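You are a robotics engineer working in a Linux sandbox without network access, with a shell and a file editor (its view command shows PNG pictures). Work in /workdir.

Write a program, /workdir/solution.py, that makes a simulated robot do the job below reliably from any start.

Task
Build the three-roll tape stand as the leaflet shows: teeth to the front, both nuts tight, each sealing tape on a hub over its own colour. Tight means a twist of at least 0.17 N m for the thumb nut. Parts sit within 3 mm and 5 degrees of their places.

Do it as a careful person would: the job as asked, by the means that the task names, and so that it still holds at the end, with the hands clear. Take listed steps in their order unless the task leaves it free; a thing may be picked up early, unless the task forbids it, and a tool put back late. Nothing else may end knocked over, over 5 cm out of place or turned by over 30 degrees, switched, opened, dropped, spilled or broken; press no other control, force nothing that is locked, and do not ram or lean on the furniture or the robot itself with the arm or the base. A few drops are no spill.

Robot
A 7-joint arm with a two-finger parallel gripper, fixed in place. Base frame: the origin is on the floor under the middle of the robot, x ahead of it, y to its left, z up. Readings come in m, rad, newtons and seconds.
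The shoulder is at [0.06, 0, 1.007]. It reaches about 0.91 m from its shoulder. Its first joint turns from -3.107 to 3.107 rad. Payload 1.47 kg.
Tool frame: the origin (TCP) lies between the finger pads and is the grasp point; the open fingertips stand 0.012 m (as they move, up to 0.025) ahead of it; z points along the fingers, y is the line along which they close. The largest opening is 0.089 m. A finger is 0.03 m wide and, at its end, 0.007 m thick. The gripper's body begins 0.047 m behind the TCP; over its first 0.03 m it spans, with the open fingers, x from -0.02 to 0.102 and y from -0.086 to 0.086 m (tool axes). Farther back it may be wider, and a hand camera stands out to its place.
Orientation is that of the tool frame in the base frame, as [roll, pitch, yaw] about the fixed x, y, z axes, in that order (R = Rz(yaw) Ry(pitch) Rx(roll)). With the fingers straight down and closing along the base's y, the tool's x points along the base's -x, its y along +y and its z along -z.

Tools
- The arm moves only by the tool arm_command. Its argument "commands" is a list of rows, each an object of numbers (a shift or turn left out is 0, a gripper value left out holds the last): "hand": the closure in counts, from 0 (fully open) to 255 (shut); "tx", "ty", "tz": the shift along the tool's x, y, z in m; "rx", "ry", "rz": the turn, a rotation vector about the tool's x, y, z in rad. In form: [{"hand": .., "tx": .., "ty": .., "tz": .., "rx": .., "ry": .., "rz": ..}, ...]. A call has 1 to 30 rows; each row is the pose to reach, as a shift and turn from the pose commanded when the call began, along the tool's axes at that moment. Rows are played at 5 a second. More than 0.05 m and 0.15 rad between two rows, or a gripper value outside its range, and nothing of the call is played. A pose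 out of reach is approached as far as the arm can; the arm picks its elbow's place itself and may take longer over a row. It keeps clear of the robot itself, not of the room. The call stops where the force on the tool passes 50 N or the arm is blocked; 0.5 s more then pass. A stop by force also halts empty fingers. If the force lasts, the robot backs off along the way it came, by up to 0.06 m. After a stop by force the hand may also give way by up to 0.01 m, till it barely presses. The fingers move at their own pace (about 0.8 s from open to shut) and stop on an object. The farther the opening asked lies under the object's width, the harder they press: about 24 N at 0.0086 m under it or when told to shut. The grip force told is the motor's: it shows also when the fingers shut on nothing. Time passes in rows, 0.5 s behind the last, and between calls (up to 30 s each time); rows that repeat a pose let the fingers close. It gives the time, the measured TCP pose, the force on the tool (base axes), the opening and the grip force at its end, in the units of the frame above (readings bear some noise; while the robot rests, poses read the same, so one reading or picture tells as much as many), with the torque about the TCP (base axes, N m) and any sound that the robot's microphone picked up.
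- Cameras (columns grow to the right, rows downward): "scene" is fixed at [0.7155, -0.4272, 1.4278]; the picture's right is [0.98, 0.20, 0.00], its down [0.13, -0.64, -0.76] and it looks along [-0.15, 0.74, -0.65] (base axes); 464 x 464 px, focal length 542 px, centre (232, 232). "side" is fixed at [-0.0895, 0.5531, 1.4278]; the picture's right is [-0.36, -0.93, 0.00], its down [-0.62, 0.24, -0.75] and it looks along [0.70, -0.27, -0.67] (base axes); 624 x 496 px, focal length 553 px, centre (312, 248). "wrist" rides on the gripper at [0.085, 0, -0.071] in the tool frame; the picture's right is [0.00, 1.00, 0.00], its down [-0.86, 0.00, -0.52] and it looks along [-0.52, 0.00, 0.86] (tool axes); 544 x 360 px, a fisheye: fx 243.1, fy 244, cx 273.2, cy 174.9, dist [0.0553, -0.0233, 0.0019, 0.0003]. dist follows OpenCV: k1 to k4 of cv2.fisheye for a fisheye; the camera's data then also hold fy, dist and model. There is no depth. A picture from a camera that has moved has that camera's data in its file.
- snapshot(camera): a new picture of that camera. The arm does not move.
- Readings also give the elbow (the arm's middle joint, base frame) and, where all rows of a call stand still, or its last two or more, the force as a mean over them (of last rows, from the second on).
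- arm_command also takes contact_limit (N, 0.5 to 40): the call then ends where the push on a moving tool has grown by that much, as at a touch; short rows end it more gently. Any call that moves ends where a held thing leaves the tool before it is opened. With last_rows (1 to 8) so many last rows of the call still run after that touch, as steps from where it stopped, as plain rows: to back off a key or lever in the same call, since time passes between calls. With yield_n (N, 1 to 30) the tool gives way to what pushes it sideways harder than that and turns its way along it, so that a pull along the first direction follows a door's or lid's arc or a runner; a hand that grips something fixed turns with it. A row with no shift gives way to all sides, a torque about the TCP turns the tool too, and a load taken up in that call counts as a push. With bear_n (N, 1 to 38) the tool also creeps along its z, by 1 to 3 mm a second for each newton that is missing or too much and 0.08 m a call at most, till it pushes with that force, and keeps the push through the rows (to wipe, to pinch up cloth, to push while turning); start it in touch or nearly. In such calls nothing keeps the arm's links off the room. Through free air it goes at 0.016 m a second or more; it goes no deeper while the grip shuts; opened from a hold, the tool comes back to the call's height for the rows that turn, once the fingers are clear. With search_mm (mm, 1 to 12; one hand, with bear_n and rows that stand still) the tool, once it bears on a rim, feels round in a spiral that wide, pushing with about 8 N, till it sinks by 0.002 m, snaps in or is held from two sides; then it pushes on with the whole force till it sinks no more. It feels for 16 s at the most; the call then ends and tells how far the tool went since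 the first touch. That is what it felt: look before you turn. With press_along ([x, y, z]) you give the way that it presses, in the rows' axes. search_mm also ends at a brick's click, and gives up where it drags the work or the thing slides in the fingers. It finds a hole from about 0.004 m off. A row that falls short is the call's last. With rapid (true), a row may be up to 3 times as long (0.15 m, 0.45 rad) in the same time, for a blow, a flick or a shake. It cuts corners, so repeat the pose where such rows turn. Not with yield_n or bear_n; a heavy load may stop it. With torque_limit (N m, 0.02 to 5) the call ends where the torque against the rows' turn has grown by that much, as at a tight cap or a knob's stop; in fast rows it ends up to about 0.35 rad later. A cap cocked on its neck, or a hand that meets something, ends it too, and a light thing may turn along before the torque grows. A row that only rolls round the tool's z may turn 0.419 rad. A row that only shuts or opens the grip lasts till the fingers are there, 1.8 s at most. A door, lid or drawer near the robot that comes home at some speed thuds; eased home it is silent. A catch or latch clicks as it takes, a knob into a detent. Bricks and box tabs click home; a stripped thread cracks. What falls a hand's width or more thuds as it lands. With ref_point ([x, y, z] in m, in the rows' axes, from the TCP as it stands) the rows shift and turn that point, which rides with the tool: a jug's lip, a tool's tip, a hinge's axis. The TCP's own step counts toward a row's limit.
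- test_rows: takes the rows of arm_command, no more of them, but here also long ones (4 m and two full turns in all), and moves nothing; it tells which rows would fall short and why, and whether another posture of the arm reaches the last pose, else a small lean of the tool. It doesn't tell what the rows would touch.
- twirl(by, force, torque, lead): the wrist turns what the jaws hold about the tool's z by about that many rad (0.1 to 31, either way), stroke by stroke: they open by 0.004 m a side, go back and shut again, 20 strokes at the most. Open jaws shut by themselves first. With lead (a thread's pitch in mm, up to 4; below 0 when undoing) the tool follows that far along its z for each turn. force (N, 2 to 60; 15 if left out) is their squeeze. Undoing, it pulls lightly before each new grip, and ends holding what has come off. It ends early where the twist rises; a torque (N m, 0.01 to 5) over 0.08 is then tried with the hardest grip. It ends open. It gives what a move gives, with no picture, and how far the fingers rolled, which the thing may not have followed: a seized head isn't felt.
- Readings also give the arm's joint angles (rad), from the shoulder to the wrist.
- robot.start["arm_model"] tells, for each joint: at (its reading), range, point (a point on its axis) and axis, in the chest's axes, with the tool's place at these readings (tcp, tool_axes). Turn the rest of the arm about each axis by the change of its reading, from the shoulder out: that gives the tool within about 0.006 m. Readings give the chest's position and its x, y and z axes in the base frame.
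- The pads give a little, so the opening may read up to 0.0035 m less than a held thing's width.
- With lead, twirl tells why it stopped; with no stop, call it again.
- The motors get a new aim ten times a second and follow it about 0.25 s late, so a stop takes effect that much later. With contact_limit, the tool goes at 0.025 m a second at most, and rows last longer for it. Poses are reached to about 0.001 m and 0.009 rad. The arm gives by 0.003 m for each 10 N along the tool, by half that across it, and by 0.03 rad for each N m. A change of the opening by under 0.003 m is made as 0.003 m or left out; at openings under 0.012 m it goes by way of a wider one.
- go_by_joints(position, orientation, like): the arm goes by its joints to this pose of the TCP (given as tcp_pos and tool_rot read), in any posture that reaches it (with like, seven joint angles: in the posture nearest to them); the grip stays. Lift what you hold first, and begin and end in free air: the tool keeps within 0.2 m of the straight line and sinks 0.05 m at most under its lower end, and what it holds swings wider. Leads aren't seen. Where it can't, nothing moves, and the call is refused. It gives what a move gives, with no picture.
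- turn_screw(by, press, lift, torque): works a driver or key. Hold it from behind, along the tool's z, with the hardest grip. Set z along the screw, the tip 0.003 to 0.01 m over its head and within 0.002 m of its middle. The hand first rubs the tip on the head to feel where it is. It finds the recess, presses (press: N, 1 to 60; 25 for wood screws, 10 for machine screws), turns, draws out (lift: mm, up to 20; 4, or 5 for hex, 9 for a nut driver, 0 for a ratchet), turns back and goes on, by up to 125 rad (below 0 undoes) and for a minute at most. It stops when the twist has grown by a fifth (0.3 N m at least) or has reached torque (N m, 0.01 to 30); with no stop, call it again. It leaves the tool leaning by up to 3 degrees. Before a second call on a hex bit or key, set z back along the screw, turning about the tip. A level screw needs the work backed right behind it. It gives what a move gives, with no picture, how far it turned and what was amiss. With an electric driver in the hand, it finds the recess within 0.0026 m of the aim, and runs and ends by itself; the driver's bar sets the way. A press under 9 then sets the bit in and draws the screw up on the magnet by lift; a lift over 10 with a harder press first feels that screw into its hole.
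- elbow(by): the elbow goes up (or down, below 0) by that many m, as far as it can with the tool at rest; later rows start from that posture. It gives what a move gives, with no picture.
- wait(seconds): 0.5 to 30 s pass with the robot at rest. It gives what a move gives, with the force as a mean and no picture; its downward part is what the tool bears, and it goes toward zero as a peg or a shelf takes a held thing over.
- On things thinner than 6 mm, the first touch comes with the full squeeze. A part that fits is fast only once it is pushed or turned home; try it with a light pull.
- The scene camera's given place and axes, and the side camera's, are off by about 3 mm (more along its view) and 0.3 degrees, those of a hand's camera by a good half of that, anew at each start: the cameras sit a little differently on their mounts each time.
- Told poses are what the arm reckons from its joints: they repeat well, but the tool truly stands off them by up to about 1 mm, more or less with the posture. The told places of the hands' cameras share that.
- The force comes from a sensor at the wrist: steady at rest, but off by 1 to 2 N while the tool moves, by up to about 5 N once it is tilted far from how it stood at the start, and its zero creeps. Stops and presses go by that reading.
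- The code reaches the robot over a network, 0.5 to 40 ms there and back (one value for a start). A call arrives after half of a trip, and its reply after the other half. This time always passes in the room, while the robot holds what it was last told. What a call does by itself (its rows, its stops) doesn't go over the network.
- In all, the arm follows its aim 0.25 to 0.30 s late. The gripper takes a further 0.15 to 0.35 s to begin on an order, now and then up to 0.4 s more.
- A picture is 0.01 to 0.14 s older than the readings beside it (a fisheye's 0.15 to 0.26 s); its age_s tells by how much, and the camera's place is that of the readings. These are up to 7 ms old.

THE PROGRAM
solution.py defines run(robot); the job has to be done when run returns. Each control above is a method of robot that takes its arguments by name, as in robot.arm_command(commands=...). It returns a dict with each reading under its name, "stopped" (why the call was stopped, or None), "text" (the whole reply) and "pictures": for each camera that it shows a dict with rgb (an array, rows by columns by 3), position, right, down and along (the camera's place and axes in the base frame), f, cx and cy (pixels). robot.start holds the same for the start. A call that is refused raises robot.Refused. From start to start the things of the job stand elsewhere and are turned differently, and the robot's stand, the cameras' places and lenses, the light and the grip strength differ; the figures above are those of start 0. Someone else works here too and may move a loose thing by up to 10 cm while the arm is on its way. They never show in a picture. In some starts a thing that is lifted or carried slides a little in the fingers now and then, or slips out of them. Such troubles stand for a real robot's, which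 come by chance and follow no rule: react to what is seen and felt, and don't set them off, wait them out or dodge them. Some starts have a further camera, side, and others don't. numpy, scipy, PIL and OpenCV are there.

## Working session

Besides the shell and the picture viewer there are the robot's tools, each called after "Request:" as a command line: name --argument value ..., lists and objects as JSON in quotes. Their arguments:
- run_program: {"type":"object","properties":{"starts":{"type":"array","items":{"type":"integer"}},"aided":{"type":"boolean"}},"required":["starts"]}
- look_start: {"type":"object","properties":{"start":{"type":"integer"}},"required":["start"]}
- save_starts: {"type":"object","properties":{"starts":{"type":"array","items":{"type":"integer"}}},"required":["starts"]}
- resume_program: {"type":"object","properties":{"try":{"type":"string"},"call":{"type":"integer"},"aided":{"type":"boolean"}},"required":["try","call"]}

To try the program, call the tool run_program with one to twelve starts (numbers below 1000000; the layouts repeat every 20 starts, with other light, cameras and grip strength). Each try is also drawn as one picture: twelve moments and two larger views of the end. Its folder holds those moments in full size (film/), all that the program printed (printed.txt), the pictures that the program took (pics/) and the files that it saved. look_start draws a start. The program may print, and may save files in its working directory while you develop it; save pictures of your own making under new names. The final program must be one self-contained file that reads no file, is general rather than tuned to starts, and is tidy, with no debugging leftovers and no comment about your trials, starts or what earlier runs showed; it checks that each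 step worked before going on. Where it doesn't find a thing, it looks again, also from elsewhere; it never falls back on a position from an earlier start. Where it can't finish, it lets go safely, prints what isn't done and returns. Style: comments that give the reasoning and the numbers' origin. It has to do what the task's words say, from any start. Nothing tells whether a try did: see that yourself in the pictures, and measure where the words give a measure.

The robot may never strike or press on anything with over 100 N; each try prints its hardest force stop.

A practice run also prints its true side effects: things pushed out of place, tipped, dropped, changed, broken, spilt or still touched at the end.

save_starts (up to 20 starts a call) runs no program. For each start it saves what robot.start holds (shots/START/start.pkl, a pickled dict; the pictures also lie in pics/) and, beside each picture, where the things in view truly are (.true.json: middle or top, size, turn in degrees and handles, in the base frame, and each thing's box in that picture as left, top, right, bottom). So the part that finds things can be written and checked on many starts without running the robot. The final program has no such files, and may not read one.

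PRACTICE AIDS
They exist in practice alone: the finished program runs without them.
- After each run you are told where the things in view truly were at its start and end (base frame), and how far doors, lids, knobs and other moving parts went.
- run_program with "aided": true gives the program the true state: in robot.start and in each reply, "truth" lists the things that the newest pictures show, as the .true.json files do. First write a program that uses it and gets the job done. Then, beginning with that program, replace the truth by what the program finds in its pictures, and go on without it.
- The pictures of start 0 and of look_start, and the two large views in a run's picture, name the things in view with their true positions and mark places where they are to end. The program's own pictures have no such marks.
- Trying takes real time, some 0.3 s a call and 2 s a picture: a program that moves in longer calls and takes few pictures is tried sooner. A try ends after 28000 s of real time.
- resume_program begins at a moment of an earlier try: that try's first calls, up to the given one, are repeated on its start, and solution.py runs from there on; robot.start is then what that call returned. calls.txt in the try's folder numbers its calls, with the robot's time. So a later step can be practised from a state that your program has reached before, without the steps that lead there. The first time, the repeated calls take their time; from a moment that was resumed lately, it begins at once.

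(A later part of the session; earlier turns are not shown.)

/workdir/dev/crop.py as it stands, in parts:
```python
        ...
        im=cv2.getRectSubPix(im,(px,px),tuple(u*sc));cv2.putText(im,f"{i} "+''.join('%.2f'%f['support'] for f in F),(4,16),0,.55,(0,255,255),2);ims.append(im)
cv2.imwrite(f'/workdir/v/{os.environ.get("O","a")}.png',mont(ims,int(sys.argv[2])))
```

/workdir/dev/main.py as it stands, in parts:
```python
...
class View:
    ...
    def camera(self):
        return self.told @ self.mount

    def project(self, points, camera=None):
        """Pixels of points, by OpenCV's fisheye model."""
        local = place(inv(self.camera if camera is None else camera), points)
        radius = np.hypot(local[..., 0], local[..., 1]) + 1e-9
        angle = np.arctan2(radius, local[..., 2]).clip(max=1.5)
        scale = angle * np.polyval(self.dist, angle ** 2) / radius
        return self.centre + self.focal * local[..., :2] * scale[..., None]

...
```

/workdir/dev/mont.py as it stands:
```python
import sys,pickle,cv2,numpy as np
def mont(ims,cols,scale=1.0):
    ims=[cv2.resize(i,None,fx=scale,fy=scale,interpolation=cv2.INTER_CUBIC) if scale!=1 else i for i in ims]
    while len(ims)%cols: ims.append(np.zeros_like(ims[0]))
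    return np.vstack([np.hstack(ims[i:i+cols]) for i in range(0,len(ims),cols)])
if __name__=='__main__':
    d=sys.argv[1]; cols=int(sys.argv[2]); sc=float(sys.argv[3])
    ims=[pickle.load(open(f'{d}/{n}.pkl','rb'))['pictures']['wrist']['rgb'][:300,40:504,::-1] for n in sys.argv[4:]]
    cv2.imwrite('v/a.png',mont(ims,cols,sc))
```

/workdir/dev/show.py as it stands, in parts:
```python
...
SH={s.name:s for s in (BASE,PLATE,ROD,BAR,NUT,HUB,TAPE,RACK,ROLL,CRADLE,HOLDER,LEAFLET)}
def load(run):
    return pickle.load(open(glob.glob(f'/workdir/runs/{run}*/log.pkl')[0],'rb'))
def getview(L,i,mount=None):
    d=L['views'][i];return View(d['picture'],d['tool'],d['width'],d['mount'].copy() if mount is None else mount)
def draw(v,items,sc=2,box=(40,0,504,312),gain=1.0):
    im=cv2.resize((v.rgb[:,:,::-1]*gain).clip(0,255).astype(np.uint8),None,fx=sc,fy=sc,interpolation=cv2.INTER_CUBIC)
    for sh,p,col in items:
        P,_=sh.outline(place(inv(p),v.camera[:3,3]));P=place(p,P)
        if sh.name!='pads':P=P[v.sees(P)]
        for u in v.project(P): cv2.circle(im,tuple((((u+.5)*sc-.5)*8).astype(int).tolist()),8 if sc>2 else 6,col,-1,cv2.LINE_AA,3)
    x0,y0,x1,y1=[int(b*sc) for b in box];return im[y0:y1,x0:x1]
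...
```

Request:
run_program --starts '[40,41,42,43,44,45,46,47,48,49]' --aided true

```text
start 40: the program ran to its end; ended at 1001 s after 751 calls; force stops 0; side effects: none; picture: runs/023_start40/film.png
truly, at the start (base frame, m): tape stand base middle [0.628, 0.269, 0.769], turned 118.0 degrees; cheek plate middle [0.418, 0.555, 0.764], turned -36.0 degrees; cheek plate middle [0.447, 0.534, 0.764], turned -36.0 degrees; cheek plate middle [0.476, 0.513, 0.764], turned 144.0 degrees; cheek plate middle [0.505, 0.492, 0.764], turned -36.0 degrees; sealing tape middle [0.778, 0.061, 0.767], turned -51.0 degrees; roll hub middle [0.661, 0.062, 0.756], turned -51.0 degrees; sealing tape middle [0.847, 0.118, 0.767], turned -51.0 degrees; roll hub middle [0.731, 0.119, 0.756], turned -51.0 degrees; sealing tape middle [0.708, 0.004, 0.767], turned -51.0 degrees; roll hub middle [0.801, 0.176, 0.756], turned -51.0 degrees; guide rod middle [0.352, 0.419, 0.75], turned -39.0 degrees; tear bar middle [0.321, 0.38, 0.754], turned -39.0 degrees; thumb nut middle [0.419, 0.197, 0.737], turned -133.0 degrees; thumb nut middle [0.599, 0.084, 0.737], turned -1.0 degrees; roll holder middle [0.76, 0.083, 0.742], turned -51.0 degrees
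truly, at the end (base frame, m): tape stand base middle [0.628, 0.269, 0.769], turned 118.0 degrees; cheek plate middle [0.659, 0.214, 0.772], turned 118.0 degrees; cheek plate middle [0.638, 0.25, 0.772], turned 118.0 degrees; cheek plate middle [0.618, 0.288, 0.772], turned 118.0 degrees; cheek plate middle [0.599, 0.325, 0.772], turned 118.0 degrees; sealing tape middle [0.778, 0.061, 0.767], turned -51.0 degrees; roll hub middle [0.661, 0.062, 0.756], turned -51.0 degrees; sealing tape middle [0.847, 0.118, 0.767], turned -51.0 degrees; roll hub middle [0.731, 0.119, 0.756], turned -51.0 degrees; sealing tape middle [0.708, 0.004, 0.767], turned -51.0 degrees; roll hub middle [0.801, 0.176, 0.756], turned -51.0 degrees; guide rod middle [0.648, 0.28, 0.782], turned -62.0 degrees; tear bar middle [0.673, 0.293, 0.796], turned 118.0 degrees; thumb nut middle [0.417, 0.197, 0.737], turned -134.0 degrees; thumb nut middle [0.599, 0.084, 0.737], turned -1.0 degrees; tape stand leaflet middle [0.804, 0.465, 0.863], turned -47.0 degrees
The tape stand is built.

start 41: the program ran to its end; ended at 543 s after 341 calls; force stops 0; side effects: none; picture: runs/023_start41/film.png
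truly, at the start (base frame, m): tape stand base middle [0.532, 0.342, 0.769], turned 149.0 degrees; cheek plate middle [0.345, 0.602, 0.764], turned -53.0 degrees; cheek plate middle [0.366, 0.573, 0.764], turned -53.0 degrees; cheek plate middle [0.388, 0.544, 0.764], turned 127.0 degrees; cheek plate middle [0.409, 0.515, 0.764], turned -53.0 degrees; sealing tape middle [0.686, 0.123, 0.767], turned -48.0 degrees; roll hub middle [0.57, 0.119, 0.756], turned -48.0 degrees; sealing tape middle [0.753, 0.183, 0.767], turned -48.0 degrees; roll hub middle [0.637, 0.179, 0.756], turned -48.0 degrees; sealing tape middle [0.619, 0.064, 0.767], turned -48.0 degrees; roll hub middle [0.704, 0.239, 0.756], turned -48.0 degrees; guide rod middle [0.253, 0.454, 0.75], turned -41.0 degrees; tear bar middle [0.221, 0.417, 0.754], turned -41.0 degrees; thumb nut middle [0.439, 0.243, 0.737], turned 179.0 degrees; thumb nut middle [0.374, 0.211, 0.737], turned -76.0 degrees; roll holder middle [0.668, 0.144, 0.742], turned -48.0 degrees
truly, at the end (base frame, m): tape stand base middle [0.532, 0.342, 0.769], turned 149.0 degrees; cheek plate middle [0.586, 0.31, 0.772], turned 149.0 degrees; cheek plate middle [0.551, 0.331, 0.772], turned 149.0 degrees; cheek plate middle [0.48, 0.393, 0.778], turned 142.0 degrees; cheek plate middle [0.409, 0.515, 0.764], turned -53.0 degrees; sealing tape middle [0.686, 0.123, 0.767], turned -48.0 degrees; roll hub middle [0.57, 0.119, 0.756], turned -48.0 degrees; sealing tape middle [0.753, 0.183, 0.767], turned -48.0 degrees; roll hub middle [0.637, 0.179, 0.756], turned -48.0 degrees; sealing tape middle [0.619, 0.064, 0.767], turned -48.0 degrees; roll hub middle [0.704, 0.239, 0.756], turned -48.0 degrees; guide rod middle [0.253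, 0.454, 0.75], turned -41.0 degrees; tear bar middle [0.221, 0.417, 0.754], turned -41.0 degrees; thumb nut middle [0.439, 0.243, 0.737], turned 179.0 degrees; thumb nut middle [0.374, 0.211, 0.737], turned -76.0 degrees; roll holder middle [0.668, 0.144, 0.742], turned -48.0 degrees
Not done: fitting a cheek plate, fitting a cheek plate, fitting a guide rod, fitting a tear bar

start 42: the program ran to its end; ended at 265 s after 167 calls; force stops 0; side effects: none; picture: runs/023_start42/film.png
truly, at the start (base frame, m): tape stand base middle [0.578, 0.342, 0.769], turned -42.0 degrees; cheek plate middle [0.369, 0.579, 0.764], turned -49.0 degrees; cheek plate middle [0.393, 0.552, 0.764], turned -49.0 degrees; cheek plate middle [0.416, 0.524, 0.764], turned 131.0 degrees; cheek plate middle [0.44, 0.497, 0.764], turned -49.0 degrees; sealing tape middle [0.727, 0.146, 0.767], turned -38.0 degrees; roll hub middle [0.614, 0.12, 0.756], turned -38.0 degrees; sealing tape middle [0.782, 0.217, 0.767], turned -38.0 degrees; roll hub middle [0.669, 0.191, 0.756], turned -38.0 degrees; sealing tape middle [0.672, 0.074, 0.767], turned -38.0 degrees; roll hub middle [0.724, 0.262, 0.756], turned -38.0 degrees; guide rod middle [0.319, 0.384, 0.75], turned -47.0 degrees; tear bar middle [0.282, 0.35, 0.754], turned -47.0 degrees; thumb nut middle [0.513, 0.25, 0.737], turned 52.0 degrees; thumb nut middle [0.468, 0.227, 0.737], turned -58.0 degrees; bar holder middle [0.299, 0.365, 0.74], turned -47.0 degrees
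truly, at the end (base frame, m): tape stand base middle [0.565, 0.349, 0.769], turned -48.0 degrees; cheek plate middle [0.35, 0.601, 0.746], turned 131.0 degrees; cheek plate middle [0.393, 0.552, 0.764], turned -49.0 degrees; cheek plate middle [0.416, 0.524, 0.764], turned 131.0 degrees; cheek plate middle [0.44, 0.497, 0.764], turned -49.0 degrees; sealing tape middle [0.727, 0.146, 0.767], turned -38.0 degrees; roll hub middle [0.614, 0.12, 0.756], turned -38.0 degrees; sealing tape middle [0.782, 0.217, 0.767], turned -38.0 degrees; roll hub middle [0.669, 0.191, 0.756], turned -38.0 degrees; sealing tape middle [0.672, 0.074, 0.767], turned -38.0 degrees; roll hub middle [0.724, 0.262, 0.756], turned -38.0 degrees; guide rod middle [0.319, 0.384, 0.75], turned -47.0 degrees; tear bar middle [0.282, 0.35, 0.754], turned -47.0 degrees; thumb nut middle [0.513, 0.25, 0.737], turned 52.0 degrees; thumb nut middle [0.468, 0.227, 0.737], turned -58.0 degrees; cheek holder middle [0.405, 0.538, 0.737], turned -49.0 degrees
Not done: fitting a cheek plate, fitting a cheek plate, fitting a cheek plate, fitting a cheek plate, fitting a guide rod, fitting a tear bar

start 43: the program ran to its end; ended at 560 s after 404 calls; force stops 0; side effects: none; picture: runs/023_start43/film.png
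truly, at the start (base frame, m): tape stand base middle [0.504, -0.159, 0.769], turned -15.0 degrees; cheek plate middle [0.531, 0.169, 0.764], turned -89.0 degrees; cheek plate middle [0.532, 0.133, 0.764], turned -89.0 degrees; cheek plate middle [0.533, 0.097, 0.764], turned 91.0 degrees; cheek plate middle [0.534, 0.061, 0.764], turned -89.0 degrees; sealing tape middle [0.43, -0.429, 0.767], turned -86.0 degrees; roll hub middle [0.335, -0.361, 0.756], turned -86.0 degrees; sealing tape middle [0.52, -0.424, 0.767], turned -86.0 degrees; roll hub middle [0.425, -0.355, 0.756], turned -86.0 degrees; sealing tape middle [0.34, -0.435, 0.767], turned -86.0 degrees; roll hub middle [0.515, -0.35, 0.756], turned -86.0 degrees; guide rod middle [0.35, 0.114, 0.75], turned -91.0 degrees; tear bar middle [0.3, 0.114, 0.754], turned -91.0 degrees; thumb nut middle [0.327, -0.151, 0.737], turned -135.0 degrees; thumb nut middle [0.297, -0.201, 0.737], turned -124.0 degrees; cheek holder middle [0.532, 0.115, 0.737], turned -89.0 degrees
truly, at the end (base frame, m): tape stand base middle [0.504, -0.159, 0.769], turned -15.0 degrees; cheek plate middle [0.443, -0.143, 0.772], turned -15.0 degrees; cheek plate middle [0.484, -0.153, 0.772], turned -15.0 degrees; cheek plate middle [0.525, -0.164, 0.772], turned -15.0 degrees; cheek plate middle [0.565, -0.176, 0.772], turned -16.0 degrees; sealing tape middle [0.43, -0.429, 0.767], turned -86.0 degrees; roll hub middle [0.335, -0.361, 0.756], turned -86.0 degrees; sealing tape middle [0.52, -0.424, 0.767], turned -86.0 degrees; roll hub middle [0.425, -0.355, 0.756], turned -86.0 degrees; sealing tape middle [0.34, -0.435, 0.767], turned -86.0 degrees; roll hub middle [0.515, -0.35, 0.756], turned -86.0 degrees; guide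 rod middle [0.499, -0.18, 0.782], turned 165.0 degrees; tear bar middle [0.49, -0.207, 0.796], turned -15.0 degrees; thumb nut middle [0.327, -0.151, 0.737], turned -135.0 degrees; thumb nut middle [0.297, -0.201, 0.737], turned -124.0 degrees; tape stand leaflet middle [0.785, -0.098, 0.863], turned -84.0 degrees
truly, parts that move: teal mailer right inner wall turns from 90 (shut) to 0 (open) degrees: 0 at the start, 0 to 0 on the way, 0 at the end
The tape stand is built.

start 44: the program ran to its end; ended at 545 s after 398 calls; force stops 0; side effects: none; picture: runs/023_start44/film.png
truly, at the start (base frame, m): tape stand base middle [0.554, 0.472, 0.769], turned -123.0 degrees; cheek plate middle [0.335, 0.681, 0.764], turned -37.0 degrees; cheek plate middle [0.363, 0.659, 0.764], turned -37.0 degrees; cheek plate middle [0.392, 0.637, 0.764], turned 143.0 degrees; cheek plate middle [0.421, 0.616, 0.764], turned -37.0 degrees; sealing tape middle [0.722, 0.182, 0.767], turned -42.0 degrees; roll hub middle [0.606, 0.165, 0.756], turned -42.0 degrees; sealing tape middle [0.782, 0.249, 0.767], turned -42.0 degrees; roll hub middle [0.667, 0.232, 0.756], turned -42.0 degrees; sealing tape middle [0.661, 0.115, 0.767], turned -42.0 degrees; roll hub middle [0.727, 0.298, 0.756], turned -42.0 degrees; guide rod middle [0.294, 0.532, 0.75], turned -50.0 degrees; tear bar middle [0.256, 0.501, 0.754], turned -50.0 degrees; thumb nut middle [0.404, 0.376, 0.737], turned 77.0 degrees; thumb nut middle [0.616, 0.349, 0.737], turned -32.0 degrees; bar holder middle [0.273, 0.515, 0.74], turned -50.0 degrees
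truly, at the end (base frame, m): tape stand base middle [0.52, 0.398, 0.769], turned -108.0 degrees; cheek plate middle [0.539, 0.458, 0.772], turned -108.0 degrees; cheek plate middle [0.527, 0.418, 0.772], turned -107.0 degrees; cheek plate middle [0.514, 0.378, 0.772], turned -108.0 degrees; cheek plate middle [0.501, 0.338, 0.772], turned -108.0 degrees; sealing tape middle [0.722, 0.182, 0.767], turned -42.0 degrees; roll hub middle [0.606, 0.165, 0.756], turned -42.0 degrees; sealing tape middle [0.782, 0.249, 0.767], turned -42.0 degrees; roll hub middle [0.667, 0.232, 0.756], turned -42.0 degrees; sealing tape middle [0.661, 0.115, 0.767], turned -42.0 degrees; roll hub middle [0.727, 0.298, 0.756], turned -42.0 degrees; guide rod middle [0.5, 0.406, 0.782], turned 72.0 degrees; tear bar middle [0.473, 0.414, 0.796], turned -107.0 degrees; thumb nut middle [0.404, 0.376, 0.737], turned 77.0 degrees; thumb nut middle [0.616, 0.349, 0.737], turned -32.0 degrees; roll holder middle [0.701, 0.201, 0.742], turned -42.0 degrees
The tape stand is built.

start 45: the program ran to its end; ended at 416 s after 273 calls; force stops 0; side effects: none; picture: runs/023_start45/film.png
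truly, at the start (base frame, m): tape stand base middle [0.553, 0.303, 0.769], turned 8.0 degrees; cheek plate middle [0.348, 0.529, 0.764], turned -35.0 degrees; cheek plate middle [0.378, 0.508, 0.764], turned -35.0 degrees; cheek plate middle [0.407, 0.487, 0.764], turned 145.0 degrees; cheek plate middle [0.436, 0.466, 0.764], turned -35.0 degrees; sealing tape middle [0.777, 0.089, 0.767], turned -43.0 degrees; roll hub middle [0.661, 0.074, 0.756], turned -43.0 degrees; sealing tape middle [0.838, 0.155, 0.767], turned -43.0 degrees; roll hub middle [0.722, 0.14, 0.756], turned -43.0 degrees; sealing tape middle [0.715, 0.023, 0.767], turned -43.0 degrees; roll hub middle [0.784, 0.206, 0.756], turned -43.0 degrees; guide rod middle [0.277, 0.39, 0.75], turned -59.0 degrees; tear bar middle [0.235, 0.365, 0.754], turned -59.0 degrees; thumb nut middle [0.406, 0.183, 0.737], turned 135.0 degrees; thumb nut middle [0.476, 0.109, 0.737], turned 93.0 degrees; roll holder middle [0.756, 0.108, 0.742], turned -43.0 degrees
truly, at the end (base frame, m): tape stand base middle [0.535, 0.299, 0.769], turned -26.0 degrees; cheek plate middle [0.478, 0.326, 0.772], turned -26.0 degrees; cheek plate middle [0.516, 0.309, 0.772], turned -26.0 degrees; cheek plate middle [0.52, 0.439, 0.736], turned 88.0 degrees; cheek plate middle [0.436, 0.467, 0.764], turned -36.0 degrees; sealing tape middle [0.777, 0.089, 0.767], turned -43.0 degrees; roll hub middle [0.661, 0.074, 0.756], turned -43.0 degrees; sealing tape middle [0.838, 0.155, 0.767], turned -43.0 degrees; roll hub middle [0.722, 0.14, 0.756], turned -43.0 degrees; sealing tape middle [0.715, 0.023, 0.767], turned -43.0 degrees; roll hub middle [0.784, 0.206, 0.756], turned -43.0 degrees; guide rod middle [0.277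, 0.39, 0.75], turned -59.0 degrees; tear bar middle [0.235, 0.365, 0.754], turned -59.0 degrees; thumb nut middle [0.406, 0.183, 0.737], turned 135.0 degrees; thumb nut middle [0.476, 0.109, 0.737], turned 93.0 degrees; cheek holder middle [0.392, 0.498, 0.737], turned -36.0 degrees
Not done: fitting a cheek plate, fitting a cheek plate, fitting a guide rod, fitting a tear bar

start 46: the program ran to its end; ended at 346 s after 222 calls; force stops 0; side effects: none; picture: runs/023_start46/film.png
truly, at the start (base frame, m): tape stand base middle [0.519, 0.275, 0.769], turned -41.0 degrees; cheek plate middle [0.355, 0.523, 0.764], turned -48.0 degrees; cheek plate middle [0.379, 0.496, 0.764], turned -48.0 degrees; cheek plate middle [0.403, 0.469, 0.764], turned 132.0 degrees; cheek plate middle [0.427, 0.443, 0.764], turned -48.0 degrees; sealing tape middle [0.647, 0.043, 0.767], turned -44.0 degrees; roll hub middle [0.531, 0.029, 0.756], turned -44.0 degrees; sealing tape middle [0.709, 0.109, 0.767], turned -44.0 degrees; roll hub middle [0.593, 0.094, 0.756], turned -44.0 degrees; sealing tape middle [0.585, -0.022, 0.767], turned -44.0 degrees; roll hub middle [0.655, 0.16, 0.756], turned -44.0 degrees; guide rod middle [0.261, 0.36, 0.75], turned -73.0 degrees; tear bar middle [0.214, 0.345, 0.754], turned -73.0 degrees; thumb nut middle [0.332, 0.231, 0.737], turned -29.0 degrees; thumb nut middle [0.446, 0.166, 0.737], turned 9.0 degrees; bar holder middle [0.235, 0.352, 0.74], turned -73.0 degrees
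truly, at the end (base frame, m): tape stand base middle [0.519, 0.275, 0.769], turned -41.0 degrees; cheek plate middle [0.473, 0.316, 0.772], turned -41.0 degrees; cheek plate middle [0.503, 0.29, 0.772], turned -40.0 degrees; cheek plate middle [0.434, 0.355, 0.772], turned 128.0 degrees; cheek plate middle [0.427, 0.443, 0.764], turned -48.0 degrees; sealing tape middle [0.647, 0.043, 0.767], turned -44.0 degrees; roll hub middle [0.531, 0.029, 0.756], turned -44.0 degrees; sealing tape middle [0.709, 0.109, 0.767], turned -44.0 degrees; roll hub middle [0.593, 0.094, 0.756], turned -44.0 degrees; sealing tape middle [0.585, -0.022, 0.767], turned -44.0 degrees; roll hub middle [0.655, 0.16, 0.756], turned -44.0 degrees; guide rod middle [0.261, 0.36, 0.75], turned -73.0 degrees; tear bar middle [0.214, 0.345, 0.754], turned -73.0 degrees; thumb nut middle [0.332, 0.231, 0.737], turned -29.0 degrees; thumb nut middle [0.446, 0.166, 0.737], turned 9.0 degrees; cheek holder middle [0.391, 0.483, 0.737], turned -48.0 degrees
Not done: fitting a cheek plate, fitting a cheek plate, fitting a guide rod, fitting a tear bar

start 47: the program ran to its end; ended at 308 s after 189 calls; force stops 0; side effects: none; picture: runs/023_start47/film.png
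truly, at the start (base frame, m): tape stand base middle [0.562, 0.301, 0.769], turned 132.0 degrees; cheek plate middle [0.362, 0.558, 0.764], turned -56.0 degrees; cheek plate middle [0.382, 0.528, 0.764], turned -56.0 degrees; cheek plate middle [0.403, 0.498, 0.764], turned 124.0 degrees; cheek plate middle [0.423, 0.469, 0.764], turned -56.0 degrees; sealing tape middle [0.7, 0.08, 0.767], turned -45.0 degrees; roll hub middle [0.584, 0.069, 0.756], turned -45.0 degrees; sealing tape middle [0.764, 0.143, 0.767], turned -45.0 degrees; roll hub middle [0.648, 0.132, 0.756], turned -45.0 degrees; sealing tape middle [0.636, 0.016, 0.767], turned -45.0 degrees; roll hub middle [0.711, 0.196, 0.756], turned -45.0 degrees; guide rod middle [0.296, 0.398, 0.75], turned -46.0 degrees; tear bar middle [0.261, 0.364, 0.754], turned -46.0 degrees; thumb nut middle [0.462, 0.218, 0.737], turned -163.0 degrees; thumb nut middle [0.409, 0.166, 0.737], turned -14.0 degrees; bar holder middle [0.276, 0.379, 0.74], turned -46.0 degrees
truly, at the end (base frame, m): tape stand base middle [0.562, 0.301, 0.769], turned 132.0 degrees; cheek plate middle [0.604, 0.255, 0.772], turned 132.0 degrees; cheek plate middle [0.332, 0.405, 0.747], turned 52.0 degrees; cheek plate middle [0.403, 0.498, 0.764], turned 124.0 degrees; cheek plate middle [0.423, 0.469, 0.764], turned -56.0 degrees; sealing tape middle [0.7, 0.08, 0.767], turned -45.0 degrees; roll hub middle [0.584, 0.069, 0.756], turned -45.0 degrees; sealing tape middle [0.764, 0.143, 0.767], turned -45.0 degrees; roll hub middle [0.648, 0.132, 0.756], turned -45.0 degrees; sealing tape middle [0.636, 0.016, 0.767], turned -45.0 degrees; roll hub middle [0.711, 0.196, 0.756], turned -45.0 degrees; guide rod middle [0.296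, 0.398, 0.75], turned -46.0 degrees; tear bar middle [0.261, 0.364, 0.754], turned -46.0 degrees; thumb nut middle [0.462, 0.218, 0.737], turned -163.0 degrees; thumb nut middle [0.409, 0.166, 0.737], turned -14.0 degrees; bar holder middle [0.276, 0.379, 0.74], turned -46.0 degrees
Not done: fitting a cheek plate, fitting a cheek plate, fitting a cheek plate, fitting a guide rod, fitting a tear bar

start 48: the program ran to its end; ended at 387 s after 252 calls; force stops 0; side effects: none; picture: runs/023_start48/film.png
truly, at the start (base frame, m): tape stand base middle [0.693, 0.268, 0.769], turned 157.0 degrees; cheek plate middle [0.44, 0.504, 0.764], turned -49.0 degrees; cheek plate middle [0.463, 0.477, 0.764], turned -49.0 degrees; cheek plate middle [0.487, 0.45, 0.764], turned 131.0 degrees; cheek plate middle [0.51, 0.422, 0.764], turned -49.0 degrees; sealing tape middle [0.829, 0.029, 0.767], turned -52.0 degrees; roll hub middle [0.713, 0.033, 0.756], turned -52.0 degrees; sealing tape middle [0.9, 0.084, 0.767], turned -52.0 degrees; roll hub middle [0.784, 0.088, 0.756], turned -52.0 degrees; sealing tape middle [0.758, -0.025, 0.767], turned -52.0 degrees; roll hub middle [0.855, 0.143, 0.756], turned -52.0 degrees; guide rod middle [0.395, 0.353, 0.75], turned -50.0 degrees; tear bar middle [0.357, 0.321, 0.754], turned -50.0 degrees; thumb nut middle [0.5, 0.219, 0.737], turned -22.0 degrees; thumb nut middle [0.534, 0.179, 0.737], turned 141.0 degrees; bar holder middle [0.374, 0.335, 0.74], turned -50.0 degrees
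truly, at the end (base frame, m): tape stand base middle [0.63, 0.235, 0.769], turned 117.0 degrees; cheek plate middle [0.66, 0.179, 0.772], turned 117.0 degrees; cheek plate middle [0.473, 0.609, 0.744], turned -147.0 degrees; cheek plate middle [0.487, 0.45, 0.764], turned 131.0 degrees; cheek plate middle [0.51, 0.422, 0.764], turned -49.0 degrees; sealing tape middle [0.829, 0.029, 0.767], turned -52.0 degrees; roll hub middle [0.713, 0.033, 0.756], turned -52.0 degrees; sealing tape middle [0.9, 0.084, 0.767], turned -52.0 degrees; roll hub middle [0.784, 0.088, 0.756], turned -52.0 degrees; sealing tape middle [0.758, -0.025, 0.767], turned -52.0 degrees; roll hub middle [0.855, 0.143, 0.756], turned -52.0 degrees; guide rod middle [0.395, 0.353, 0.75], turned -50.0 degrees; tear bar middle [0.357, 0.321, 0.754], turned -50.0 degrees; thumb nut middle [0.5, 0.219, 0.737], turned -22.0 degrees; thumb nut middle [0.534, 0.179, 0.737], turned 141.0 degrees; cheek holder middle [0.475, 0.463, 0.737], turned -49.0 degrees
Not done: fitting a cheek plate, fitting a cheek plate, fitting a cheek plate, fitting a guide rod, fitting a tear bar

start 49: the program ran to its end; ended at 379 s after 217 calls; force stops 0; side effects: none; picture: runs/023_start49/film.png
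truly, at the start (base frame, m): tape stand base middle [0.541, 0.394, 0.769], turned -114.0 degrees; cheek plate middle [0.354, 0.641, 0.764], turned -38.0 degrees; cheek plate middle [0.382, 0.618, 0.764], turned -38.0 degrees; cheek plate middle [0.41, 0.596, 0.764], turned 142.0 degrees; cheek plate middle [0.439, 0.574, 0.764], turned -38.0 degrees; sealing tape middle [0.727, 0.206, 0.767], turned -45.0 degrees; roll hub middle [0.611, 0.195, 0.756], turned -45.0 degrees; sealing tape middle [0.791, 0.27, 0.767], turned -45.0 degrees; roll hub middle [0.675, 0.259, 0.756], turned -45.0 degrees; sealing tape middle [0.663, 0.143, 0.767], turned -45.0 degrees; roll hub middle [0.738, 0.322, 0.756], turned -45.0 degrees; guide rod middle [0.236, 0.498, 0.75], turned -39.0 degrees; tear bar middle [0.205, 0.459, 0.754], turned -39.0 degrees; thumb nut middle [0.394, 0.279, 0.737], turned 119.0 degrees; thumb nut middle [0.46, 0.249, 0.737], turned -39.0 degrees
truly, at the end (base frame, m): tape stand base middle [0.541, 0.394, 0.769], turned -114.0 degrees; cheek plate middle [0.454, 0.515, 0.743], turned -31.0 degrees; cheek plate middle [0.382, 0.618, 0.764], turned -38.0 degrees; cheek plate middle [0.405, 0.6, 0.764], turned 142.0 degrees; cheek plate middle [0.428, 0.582, 0.762], turned -38.0 degrees; sealing tape middle [0.727, 0.206, 0.767], turned -45.0 degrees; roll hub middle [0.611, 0.195, 0.756], turned -45.0 degrees; sealing tape middle [0.791, 0.27, 0.767], turned -45.0 degrees; roll hub middle [0.675, 0.259, 0.756], turned -45.0 degrees; sealing tape middle [0.663, 0.143, 0.767], turned -45.0 degrees; roll hub middle [0.738, 0.322, 0.756], turned -45.0 degrees; guide rod middle [0.236, 0.498, 0.75], turned -39.0 degrees; tear bar middle [0.205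, 0.459, 0.754], turned -39.0 degrees; thumb nut middle [0.394, 0.279, 0.737], turned 119.0 degrees; thumb nut middle [0.46, 0.249, 0.737], turned -39.0 degrees; cheek holder middle [0.396, 0.607, 0.737], turned -38.0 degrees
Not done: fitting a cheek plate, fitting a cheek plate, fitting a cheek plate, fitting a cheek plate, fitting a guide rod, fitting a tear bar
```

```bash
cd /workdir/dev && cat > ev.sh <<'E'
#!/bin/sh
# ev.sh RUN [n] [width]: the events of a run from its first drop or trouble on, without repeats
grep -vE "refit.*[0-9] $|  best |  stays |  feel left [0-3]\.|  offer True|  held .*[0-9] $|ADVANCE.*\[\]$" /workdir/runs/$1*/log.txt | awk '/DROP|Trying|GONE|SLID/{f=1} f' | sed -E 's/\[([0-9]+) v([0-9]+) [0-9]+s\]/\1 v\2/' | awk '{k=$0; sub(/^[0-9]+ v[0-9]+/,"",k); if (c[k]++<2) print}' | cut -c1-${3:-140} | head -n ${2:-30}
E
for s in 40 41 42; do echo == $s; sh ev.sh 023_start$s 34; done
```

```text
== 40
94 v17 DROP cheek plate f 0.79 [609. 286. 845.]
Trying again: dropped on purpose
115 v20   GONE cheek plate 3 0.09/0.11 [  1   0   4 -10 -26  -3] err [ 34. -48.  90.] tilt 0
115 v20 spy 6 r 160 cheek plate [609. 286. 754.] up [0.0, -0.0, 1.0] 0.62 err [ 1.  0. -0.] tilt 0
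115 v20 choose cheek plate ('cost 0.0 w12 lean 0/0 room 28.2', [659.0, 214.0, 743.0], [0.0, 0.0, 1.0])
147 v26 choose cheek plate ('cost 0.0 w12 lean 0/0 room 2.0', [639.0, 251.0, 743.0], [0.0, 0.0, 1.0])
NEWKEY 166 arm_command heard thud
168 v29 DROP cheek plate f 0.62 [568. 355. 844.]
Trying again: dropped on purpose
186 v32   GONE cheek plate 3 0.09/0.10 [-1  1  6 -2 12 -7] err [-60.  96. 101.] tilt 0
186 v32 spy 7 r 160 cheek plate [557. 385. 752.] up [-0.97, -0.18, -0.14] 0.67 err [0. 0. 0.] tilt 98
200 v35 spy 8 r 100 cheek plate [558. 385. 751.] up [-0.98, -0.18, -0.12] 0.62 err [1. 0. 0.] tilt 98
200 v35 choose cheek plate None
200 v35 choose cheek plate None
200 v35 choose cheek plate ('cost 0.7 w56 lean 40/-60 room 4.6', [499.0, 208.0, 790.0], [0.0, 1.0, 0.0])
227 v39 ADVANCE ['fitting a cheek plate'] ['cheek plate']
244 v42 choose cheek plate ('cost 0.0 w12 lean -30/60 room 29.6', [519.0, 148.0, 730.0], [0.0, 0.0, 1.0])
275 v46 ADVANCE ['fitting a cheek plate'] ['cheek plate']
292 v49 choose cheek plate ('cost 0.0 w12 lean 0/0 room 28.0', [639.0, 251.0, 744.0], [0.0, 0.0, 1.0])
   STOP 303 arm_command stopped in row 5: the held thing left the tool; the commanded pose is now the measured one
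Trying again: the arm was stopped: stopped in row 5: the held thing left the tool; the commanded pose is now the measured one
319 v54   GONE cheek plate 3 0.07/0.09 [  1   1   1  21 -11 -10] err [ 52.  -4. 138.] tilt 90
319 v54 spy 9 r 160 cheek plate [495. 156. 736.] up [1.0, 0.0, 0.0] 0.74 err [1. 0. 0.] tilt 90
319 v54 choose cheek plate ('cost 0.7 w56 lean -30/60 room 1.9', [459.0, 268.0, 790.0], [0.0, 1.0, 0.0])
362 v61 choose cheek plate ('cost 0.0 w12 lean -30/60 room 17.7', [519.0, 148.0, 730.0], [0.0, 0.0, 1.0])
407 v68 choose cheek plate ('cost 0.0 w12 lean 0/0 room 28.0', [640.0, 251.0, 744.0], [0.0, 0.0, 1.0])
439 v74 choose cheek plate ('cost 0.0 w12 lean 0/0 room 2.0', [619.0, 288.0, 743.0], [0.0, 0.0, 1.0])
459 v78   held cheek plate [ 0.1  0.   6.6  1.8 16.8  0.3] 0.65 w12.0 err [ 0. -0. -1.] tilt 1 SLID
473 v80 choose cheek plate ('cost 0.0 w12 lean 0/0 room 20.2', [600.0, 325.0, 744.0], [0.0, 0.0, 1.0])
NEWKEY 493 arm_command heard thud
495 v83 DROP cheek plate f 0.40 [545. 425. 845.]
513 v86   GONE cheek plate 3 0.10/0.12 [ 1  0 10 -2  0 -8] err [ 16. -50. 114.] tilt 0
513 v86 spy 10 r 160 cheek plate [551. 437. 730.] up [-0.0, 0.0, 1.0] 0.59 err [1. 0. 0.] tilt 0
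513 v86 choose cheek plate ('cost 0.0 w12 lean -0/0 room 18.2', [599.0, 325.0, 744.0], [0.0, 0.0, 1.0])
== 41
94 v17 DROP cheek plate f 0.78 [533. 375. 845.]
Trying again: dropped on purpose
112 v20   GONE cheek plate 3 0.10/0.16 [  0   1   4  18 -34 -16] err [ 51. -63.  91.] tilt 0
112 v20 spy 6 r 160 cheek plate [533. 373. 754.] up [-0.0, 0.0, 1.0] 0.64 err [-1.  0. -0.] tilt 0
126 v23 spy 7 r 100 cheek plate [533. 373. 754.] up [0.0, 0.0, 1.0] 0.65 err [-1.  0. -0.] tilt 0
126 v23 choose cheek plate ('cost 0.0 w12 lean -0/0 room 28.2', [586.0, 310.0, 743.0], [0.0, 0.0, 1.0])
158 v29 choose cheek plate ('cost 0.0 w12 lean 0/0 room 2.0', [550.0, 331.0, 744.0], [0.0, 0.0, 1.0])
192 v35 choose cheek plate ('cost 0.0 w12 lean 0/0 room 2.1', [514.0, 353.0, 744.0], [0.0, 0.0, 1.0])
212 v38 DROP cheek plate f 0.83 [492. 386. 845.]
Trying again: dropped on purpose
230 v41   GONE cheek plate 3 0.08/0.08 [  1  -1   0 -12  -7   3] err [ 15. -12.  95.] tilt 34
230 v41 spy 8 r 160 cheek plate [345. 488. 792.] up [-0.89, -0.42, -0.2] 0.30 err [-42. -10.  23.] tilt 0
244 v44 spy 9 r 100 cheek plate [421. 387. 757.] up [1.0, 0.0, -0.0] 0.33 err [-35. -21. -21.] tilt 34
258 v47 spy 10 r 100 cheek plate [454. 288. 739.] up [1.0, 0.0, -0.0] 0.37 err [-13. -80. -39.] tilt 34
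272 v50 spy 11 r 100 cheek plate [443. 290. 746.] up [1.0, 0.0, 0.0] 0.38 err [-24. -78. -32.] tilt 34
288 v53 spy 12 r 300 cheek plate [495. 381. 845.] up [0.0, -0.0, 1.0] 0.00 err [ 15. -12.  95.] tilt 34
303 v56 spy 13 r 100 cheek plate [475. 278. 738.] up [-1.0, -0.0, -0.0] 0.34 err [-63. -28. -34.] tilt 0
317 v59 spy 14 r 100 cheek plate [435. 295. 733.] up [1.0, 0.0, -0.0] 0.33 err [-31. -74. -45.] tilt 34
317 v59 choose cheek plate None
317 v59 choose cheek plate None
Trying again: the cheek plate can't be taken where it lies
Trying again: the cheek plate can't be taken where it lies
Not done: fitting a cheek plate, fitting a cheek plate, fitting a guide rod, fitting a tear bar
== 42
124 v21 DROP cheek plate f 0.02 [373. 573. 845.]
Trying again: dropped on purpose
142 v24   GONE cheek plate 3 0.05/0.12 [ -1   0  10 -36 -12  -4] err [  6.  -9. 109.] tilt 0
142 v24 spy 6 r 160 cheek plate [366. 581. 755.] up [0.93, 0.01, -0.36] 0.64 err [-1. -0. -1.] tilt 112
142 v24 choose cheek plate None
142 v24 choose cheek plate None
Trying again: the cheek plate can't be taken where it lies
Trying again: the cheek plate can't be taken where it lies
Not done: fitting a cheek plate, fitting a cheek plate, fitting a cheek plate, fitting a cheek plate, fitting a guide rod, fitting a tear ba
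```

```bash
cd /workdir/dev && for s in 45 46 47 48 49; do echo == $s; sh ev.sh 023_start$s 16 | grep -v "Trying again: dropped\|NEWKEY\|GONE cheek plate 3 0.[01]"; done; for s in 43 44; do echo == $s; sh ev.sh 023_start$s 60 | grep "DROP\|spy\|Trying\|None"; done
```

```text
== 45
Trying again: the base is not where it was
88 v16 ADVANCE ['fitting a cheek plate'] ['base']
104 v19   GONE base 3 0.14/0.17 [-2 -3  1  0  0 29] err [1. 3. 0.] tilt 0
104 v19 spy 7 r 160 base [535. 300. 730.] up [0.0, 0.0, 1.0] 0.79 err [-1.  1.  0.] tilt 0
104 v19 spy 6 r 160 base [535. 300. 730.] up [0.0, 0.0, 1.0] 0.79 err [-1.  1.  0.] tilt 0
104 v19 choose base ('cost 0.0 w29 lean 0/0 room 17.9', [535.0, 300.0, 730.0], [0.0, 0.0, 1.0])
   STOP 115 arm_command stopped in row 3: the held thing left the tool; the commanded pose is now the measured one
Trying again: the arm was stopped: stopped in row 3: the held thing left the tool; the commanded pose is now the measured one
115 v20 ADVANCE ['fitting a cheek plate'] ['base']
131 v23   GONE base 3 0.14/0.16 [-2 -3  4  0  0 21] err [1. 1. 0.] tilt 0
131 v23 spy 9 r 160 base [534. 299. 730.] up [0.0, 0.0, 1.0] 0.78 err [-1.  0.  0.] tilt 0
131 v23 spy 8 r 160 base [534. 299. 730.] up [0.0, 0.0, 1.0] 0.78 err [-1.  0.  0.] tilt 0
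131 v23 choose cheek plate ('cost 0.0 w12 lean 0/0 room 2.2', [477.0, 327.0, 744.0], [0.0, 0.0, 1.0])
162 v29 choose cheek plate ('cost 0.0 w12 lean 0/0 room 2.1', [515.0, 308.0, 743.0], [0.0, 0.0, 1.0])
189 v34   feel left 9.0 calls 2 [ 0.5 -0.5 -0.8]
   STOP 191 arm_command stopped in row 3: it sank and bears again, or is held from two sides; the commanded pose i
== 46
165 v29 DROP cheek plate f 0.69 [494. 326. 846.]
183 v32   GONE cheek plate 3 0.29/0.50 [ 0  0  1  2 69  2] err [-1.  1.  0.] tilt 4
183 v32 spy 6 r 160 cheek plate [474. 315. 745.] up [-0.0, 0.0, 1.0] 0.46 err [ 1. -1.  1.] tilt 4
183 v32 choose cheek plate None
183 v32 choose cheek plate None
Trying again: the cheek plate can't be taken where it lies
183 v32 ADVANCE ['fitting a cheek plate'] ['cheek plate']
Trying again: the cheek plate can't be taken where it lies
Not done: fitting a cheek plate, fitting a cheek plate, fitting a guide rod, fitting a tear bar
== 47
131 v23 DROP cheek plate f 0.29 [437. 459. 844.]
149 v26 spy 6 r 160 cheek plate [312. 389. 758.] up [0.91, 0.08, -0.4] 0.61 err [-0. -0. -1.] tilt 114
164 v29 spy 7 r 100 cheek plate [312. 389. 758.] up [0.91, 0.09, -0.4] 0.68 err [ 0. -0. -0.] tilt 114
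164 v29 choose cheek plate None
164 v29 choose cheek plate None
Trying again: the cheek plate can't be taken where it lies
Trying again: the cheek plate can't be taken where it lies
Not done: fitting a cheek plate, fitting a cheek plate, fitting a cheek plate, fitting a guide rod, fitting a tear bar
== 48
119 v19 DROP cheek plate f 0.15 [473. 454. 847.]
137 v22 spy 6 r 160 cheek plate [477. 452. 793.] up [-0.0, 0.0, 1.0] 0.61 err [-0.  0.  1.] tilt 0
137 v22 choose cheek plate ('cost 0.0 w12 lean -0/0 room 28.1', [659.0, 180.0, 745.0], [0.0, 0.0, 1.0])
156 v26   held cheek plate [ 0.1 -0.9  4.8  1.3  1.8 -1.4] 0.70 w12.0 err [-1.  1.  0.] tilt 0 SLID
168 v28 choose cheek plate ('cost 0.0 w12 lean 0/0 room 2.0', [640.0, 217.0, 745.0], [0.0, 0.0, 1.0])
190 v31 DROP cheek plate f 0.07 [477. 458. 846.]
214 v34 spy 7 r 160 cheek plate [495. 625. 736.] up [-0.94, -0.01, 0.33] 0.62 err [0. 1. 1.] tilt 71
228 v37 spy 8 r 100 cheek plate [495. 624. 736.] up [-0.94, -0.0, 0.33] 0.59 err [0. 0. 2.] tilt 71
228 v37 choose cheek plate None
228 v37 choose cheek plate None
Trying again: the cheek plate can't be taken where it lies
Trying again: the cheek plate can't be taken where it lies
== 49
97 v17 DROP cheek plate f 0.55 [471. 537. 845.]
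115 v20 spy 6 r 160 cheek plate [476. 502. 735.] up [0.95, -0.0, 0.3] 0.59 err [-0.  0.  1.] tilt 74
129 v23 spy 7 r 160 cheek plate [411. 596. 737.] up [-0.23, 0.0, 0.97] 0.56 err [0. 0. 1.] tilt 14
129 v23 choose cheek plate None
129 v23 choose cheek plate None
Trying again: the cheek plate can't be taken where it lies
129 v23 ADVANCE ['fitting a cheek plate'] ['cheek plate']
144 v26 spy 8 r 160 cheek plate [570. 508. 759.] up [-1.0, -0.0, 0.0] 0.26 err [103. -31.  16.] tilt 74
158 v29 spy 9 r 100 cheek plate [595. 494. 746.] up [1.0, -0.0, -0.0] 0.22 err [128. -46.   3.] tilt 74
177 v32 spy 10 r 300 cheek plate [433. 581. 732.] up [0.34, 0.0, 0.94] 0.31 err [-3.  4. -4.] tilt 35
== 43
98 v17 DROP cheek plate f 1.02 [ 444. -143.  845.]
Trying again: dropped on purpose
118 v20 spy 6 r 160 cheek plate [ 444. -143.  744.] up [0.0, -0.0, 1.0] 0.66 err [ 1. -1. -0.] tilt 0
138 v23 DROP cheek plate f 0.77 [495. -87. 845.]
Trying again: dropped on purpose
156 v26 spy 7 r 160 cheek plate [495. -71. 751.] up [0.1, -0.33, 0.94] 0.58 err [-0. -1.  1.] tilt 20
170 v29 spy 8 r 100 cheek plate [496. -70. 750.] up [0.11, -0.32, 0.94] 0.60 err [ 0. -1.  0.] tilt 20
290 v50 DROP guide rod f 0.53 [429. -44. 856.]
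310 v53 spy 9 r 160 guide rod [443. -26. 749.] up [-0.99, -0.0, -0.14] 0.41 err [ 0. -1. -1.] tilt 107
== 44
144 v25 DROP cheek plate f 0.93 [515. 436. 845.]
Trying again: dropped on purpose
162 v28 spy 6 r 160 cheek plate [520. 437. 755.] up [-0.0, -0.0, 1.0] 0.69 err [1. 2. 1.] tilt 0
250 v43 DROP cheek plate f 0.32 [446. 526. 845.]
Trying again: dropped on purpose
268 v46 spy 7 r 160 cheek plate [447. 526. 730.] up [-0.0, 0.0, 1.0] 0.62 err [0. 1. 0.] tilt 0
331 v55 DROP guide rod f 1.01 [501. 406. 856.]
352 v58 spy 8 r 160 guide rod [500. 407. 782.] up [-1.0, 0.0, 0.0] 0.55 err [0. 1. 0.] tilt 9
```

```bash
cd /workdir/dev && cat > multi.py <<'E'
"""multi.py cols px RUN:views:x,y,z:halfmm ... : crops from several runs"""
from show import *
ims=[];px=int(sys.argv[2])
for a in sys.argv[3:]:
    run,vs,p,h=a.split(':');p=np.array(eval(p),float);L=load(run)
    for i in eval(f'[{vs}]'):
        v=getview(L,i,L['views'][-1]['mount'])
        F=[dict(shape=c['shape'],after=c['found'][0],support=c['found'][1]) for c in L['spies'] if i in c['views'] and 'found' in c and c['radius']<200] or [f for f in L['fits'] if i in f['views'] and f['shape']!='base']
        F=[f for f in F if np.linalg.norm(f['after'][:3,3]-p)<float(h)*1.5][-1:]
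        u=v.project(p[None])[0];r=float(h)*v.focal[0]/np.linalg.norm(p-v.camera[:3,3]);sc=px/2/r
        g=min(2.5,110/v.rgb[:300,100:440].mean())
        im=draw(v,[(SH[f['shape']],f['after'],(0,255,0)) for f in F],sc,(0,0,544,360),g)
        im=cv2.getRectSubPix(im,(px,px),tuple(u*sc));cv2.putText(im,f"{run[-2:]} v{i} "+''.join('%.2f'%f['support'] for f in F),(4,16),0,.55,(0,255,255),2);ims.append(im)
cv2.imwrite(f'/workdir/v/{os.environ.get("O","a")}.png',mont(ims,int(sys.argv[1])))
E
python multi.py 4 330 023_start41:39,40,41:480,393,778:110 023_start42:22,23:360,590,750:110 023_start46:30,31:450,340,770:120 023_start47:28:320,400,750:110 023_start48:36:480,615,745:110 023_start49:18,19,20:450,530,745:130; sh ev.sh 023_start45 40 | tail -24
```

```text
104 v19 spy 7 r 160 base [535. 300. 730.] up [0.0, 0.0, 1.0] 0.79 err [-1.  1.  0.] tilt 0
104 v19 spy 6 r 160 base [535. 300. 730.] up [0.0, 0.0, 1.0] 0.79 err [-1.  1.  0.] tilt 0
104 v19 choose base ('cost 0.0 w29 lean 0/0 room 17.9', [535.0, 300.0, 730.0], [0.0, 0.0, 1.0])
   STOP 115 arm_command stopped in row 3: the held thing left the tool; the commanded pose is now the measured one
Trying again: the arm was stopped: stopped in row 3: the held thing left the tool; the commanded pose is now the measured one
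115 v20 ADVANCE ['fitting a cheek plate'] ['base']
131 v23   GONE base 3 0.14/0.16 [-2 -3  4  0  0 21] err [1. 1. 0.] tilt 0
131 v23 spy 9 r 160 base [534. 299. 730.] up [0.0, 0.0, 1.0] 0.78 err [-1.  0.  0.] tilt 0
131 v23 spy 8 r 160 base [534. 299. 730.] up [0.0, 0.0, 1.0] 0.78 err [-1.  0.  0.] tilt 0
131 v23 choose cheek plate ('cost 0.0 w12 lean 0/0 room 2.2', [477.0, 327.0, 744.0], [0.0, 0.0, 1.0])
162 v29 choose cheek plate ('cost 0.0 w12 lean 0/0 room 2.1', [515.0, 308.0, 743.0], [0.0, 0.0, 1.0])
189 v34   feel left 9.0 calls 2 [ 0.5 -0.5 -0.8]
   STOP 191 arm_command stopped in row 3: it sank and bears again, or is held from two sides; the commanded pose i
198 v35 choose cheek plate ('cost 0.0 w12 lean 0/0 room 2.1', [553.0, 290.0, 744.0], [0.0, 0.0, 1.0])
218 v38 DROP cheek plate f 0.45 [473. 398. 845.]
Trying again: dropped on purpose
236 v41   GONE cheek plate 3 0.06/0.09 [ -1  -1   0 -48 -14  -8] err [ -5.  39. 101.] tilt 0
236 v41 spy 10 r 160 cheek plate [522. 467. 735.] up [1.0, -0.0, 0.0] 0.66 err [-0.  0. -1.] tilt 90
250 v44 spy 11 r 100 cheek plate [522. 467. 735.] up [1.0, -0.0, -0.0] 0.72 err [-0. -0. -1.] tilt 90
250 v44 choose cheek plate None
250 v44 choose cheek plate None
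Trying again: the cheek plate can't be taken where it lies
Trying again: the cheek plate can't be taken where it lies
Not done: fitting a cheek plate, fitting a cheek plate, fitting a guide rod, fitting a tear bar
```

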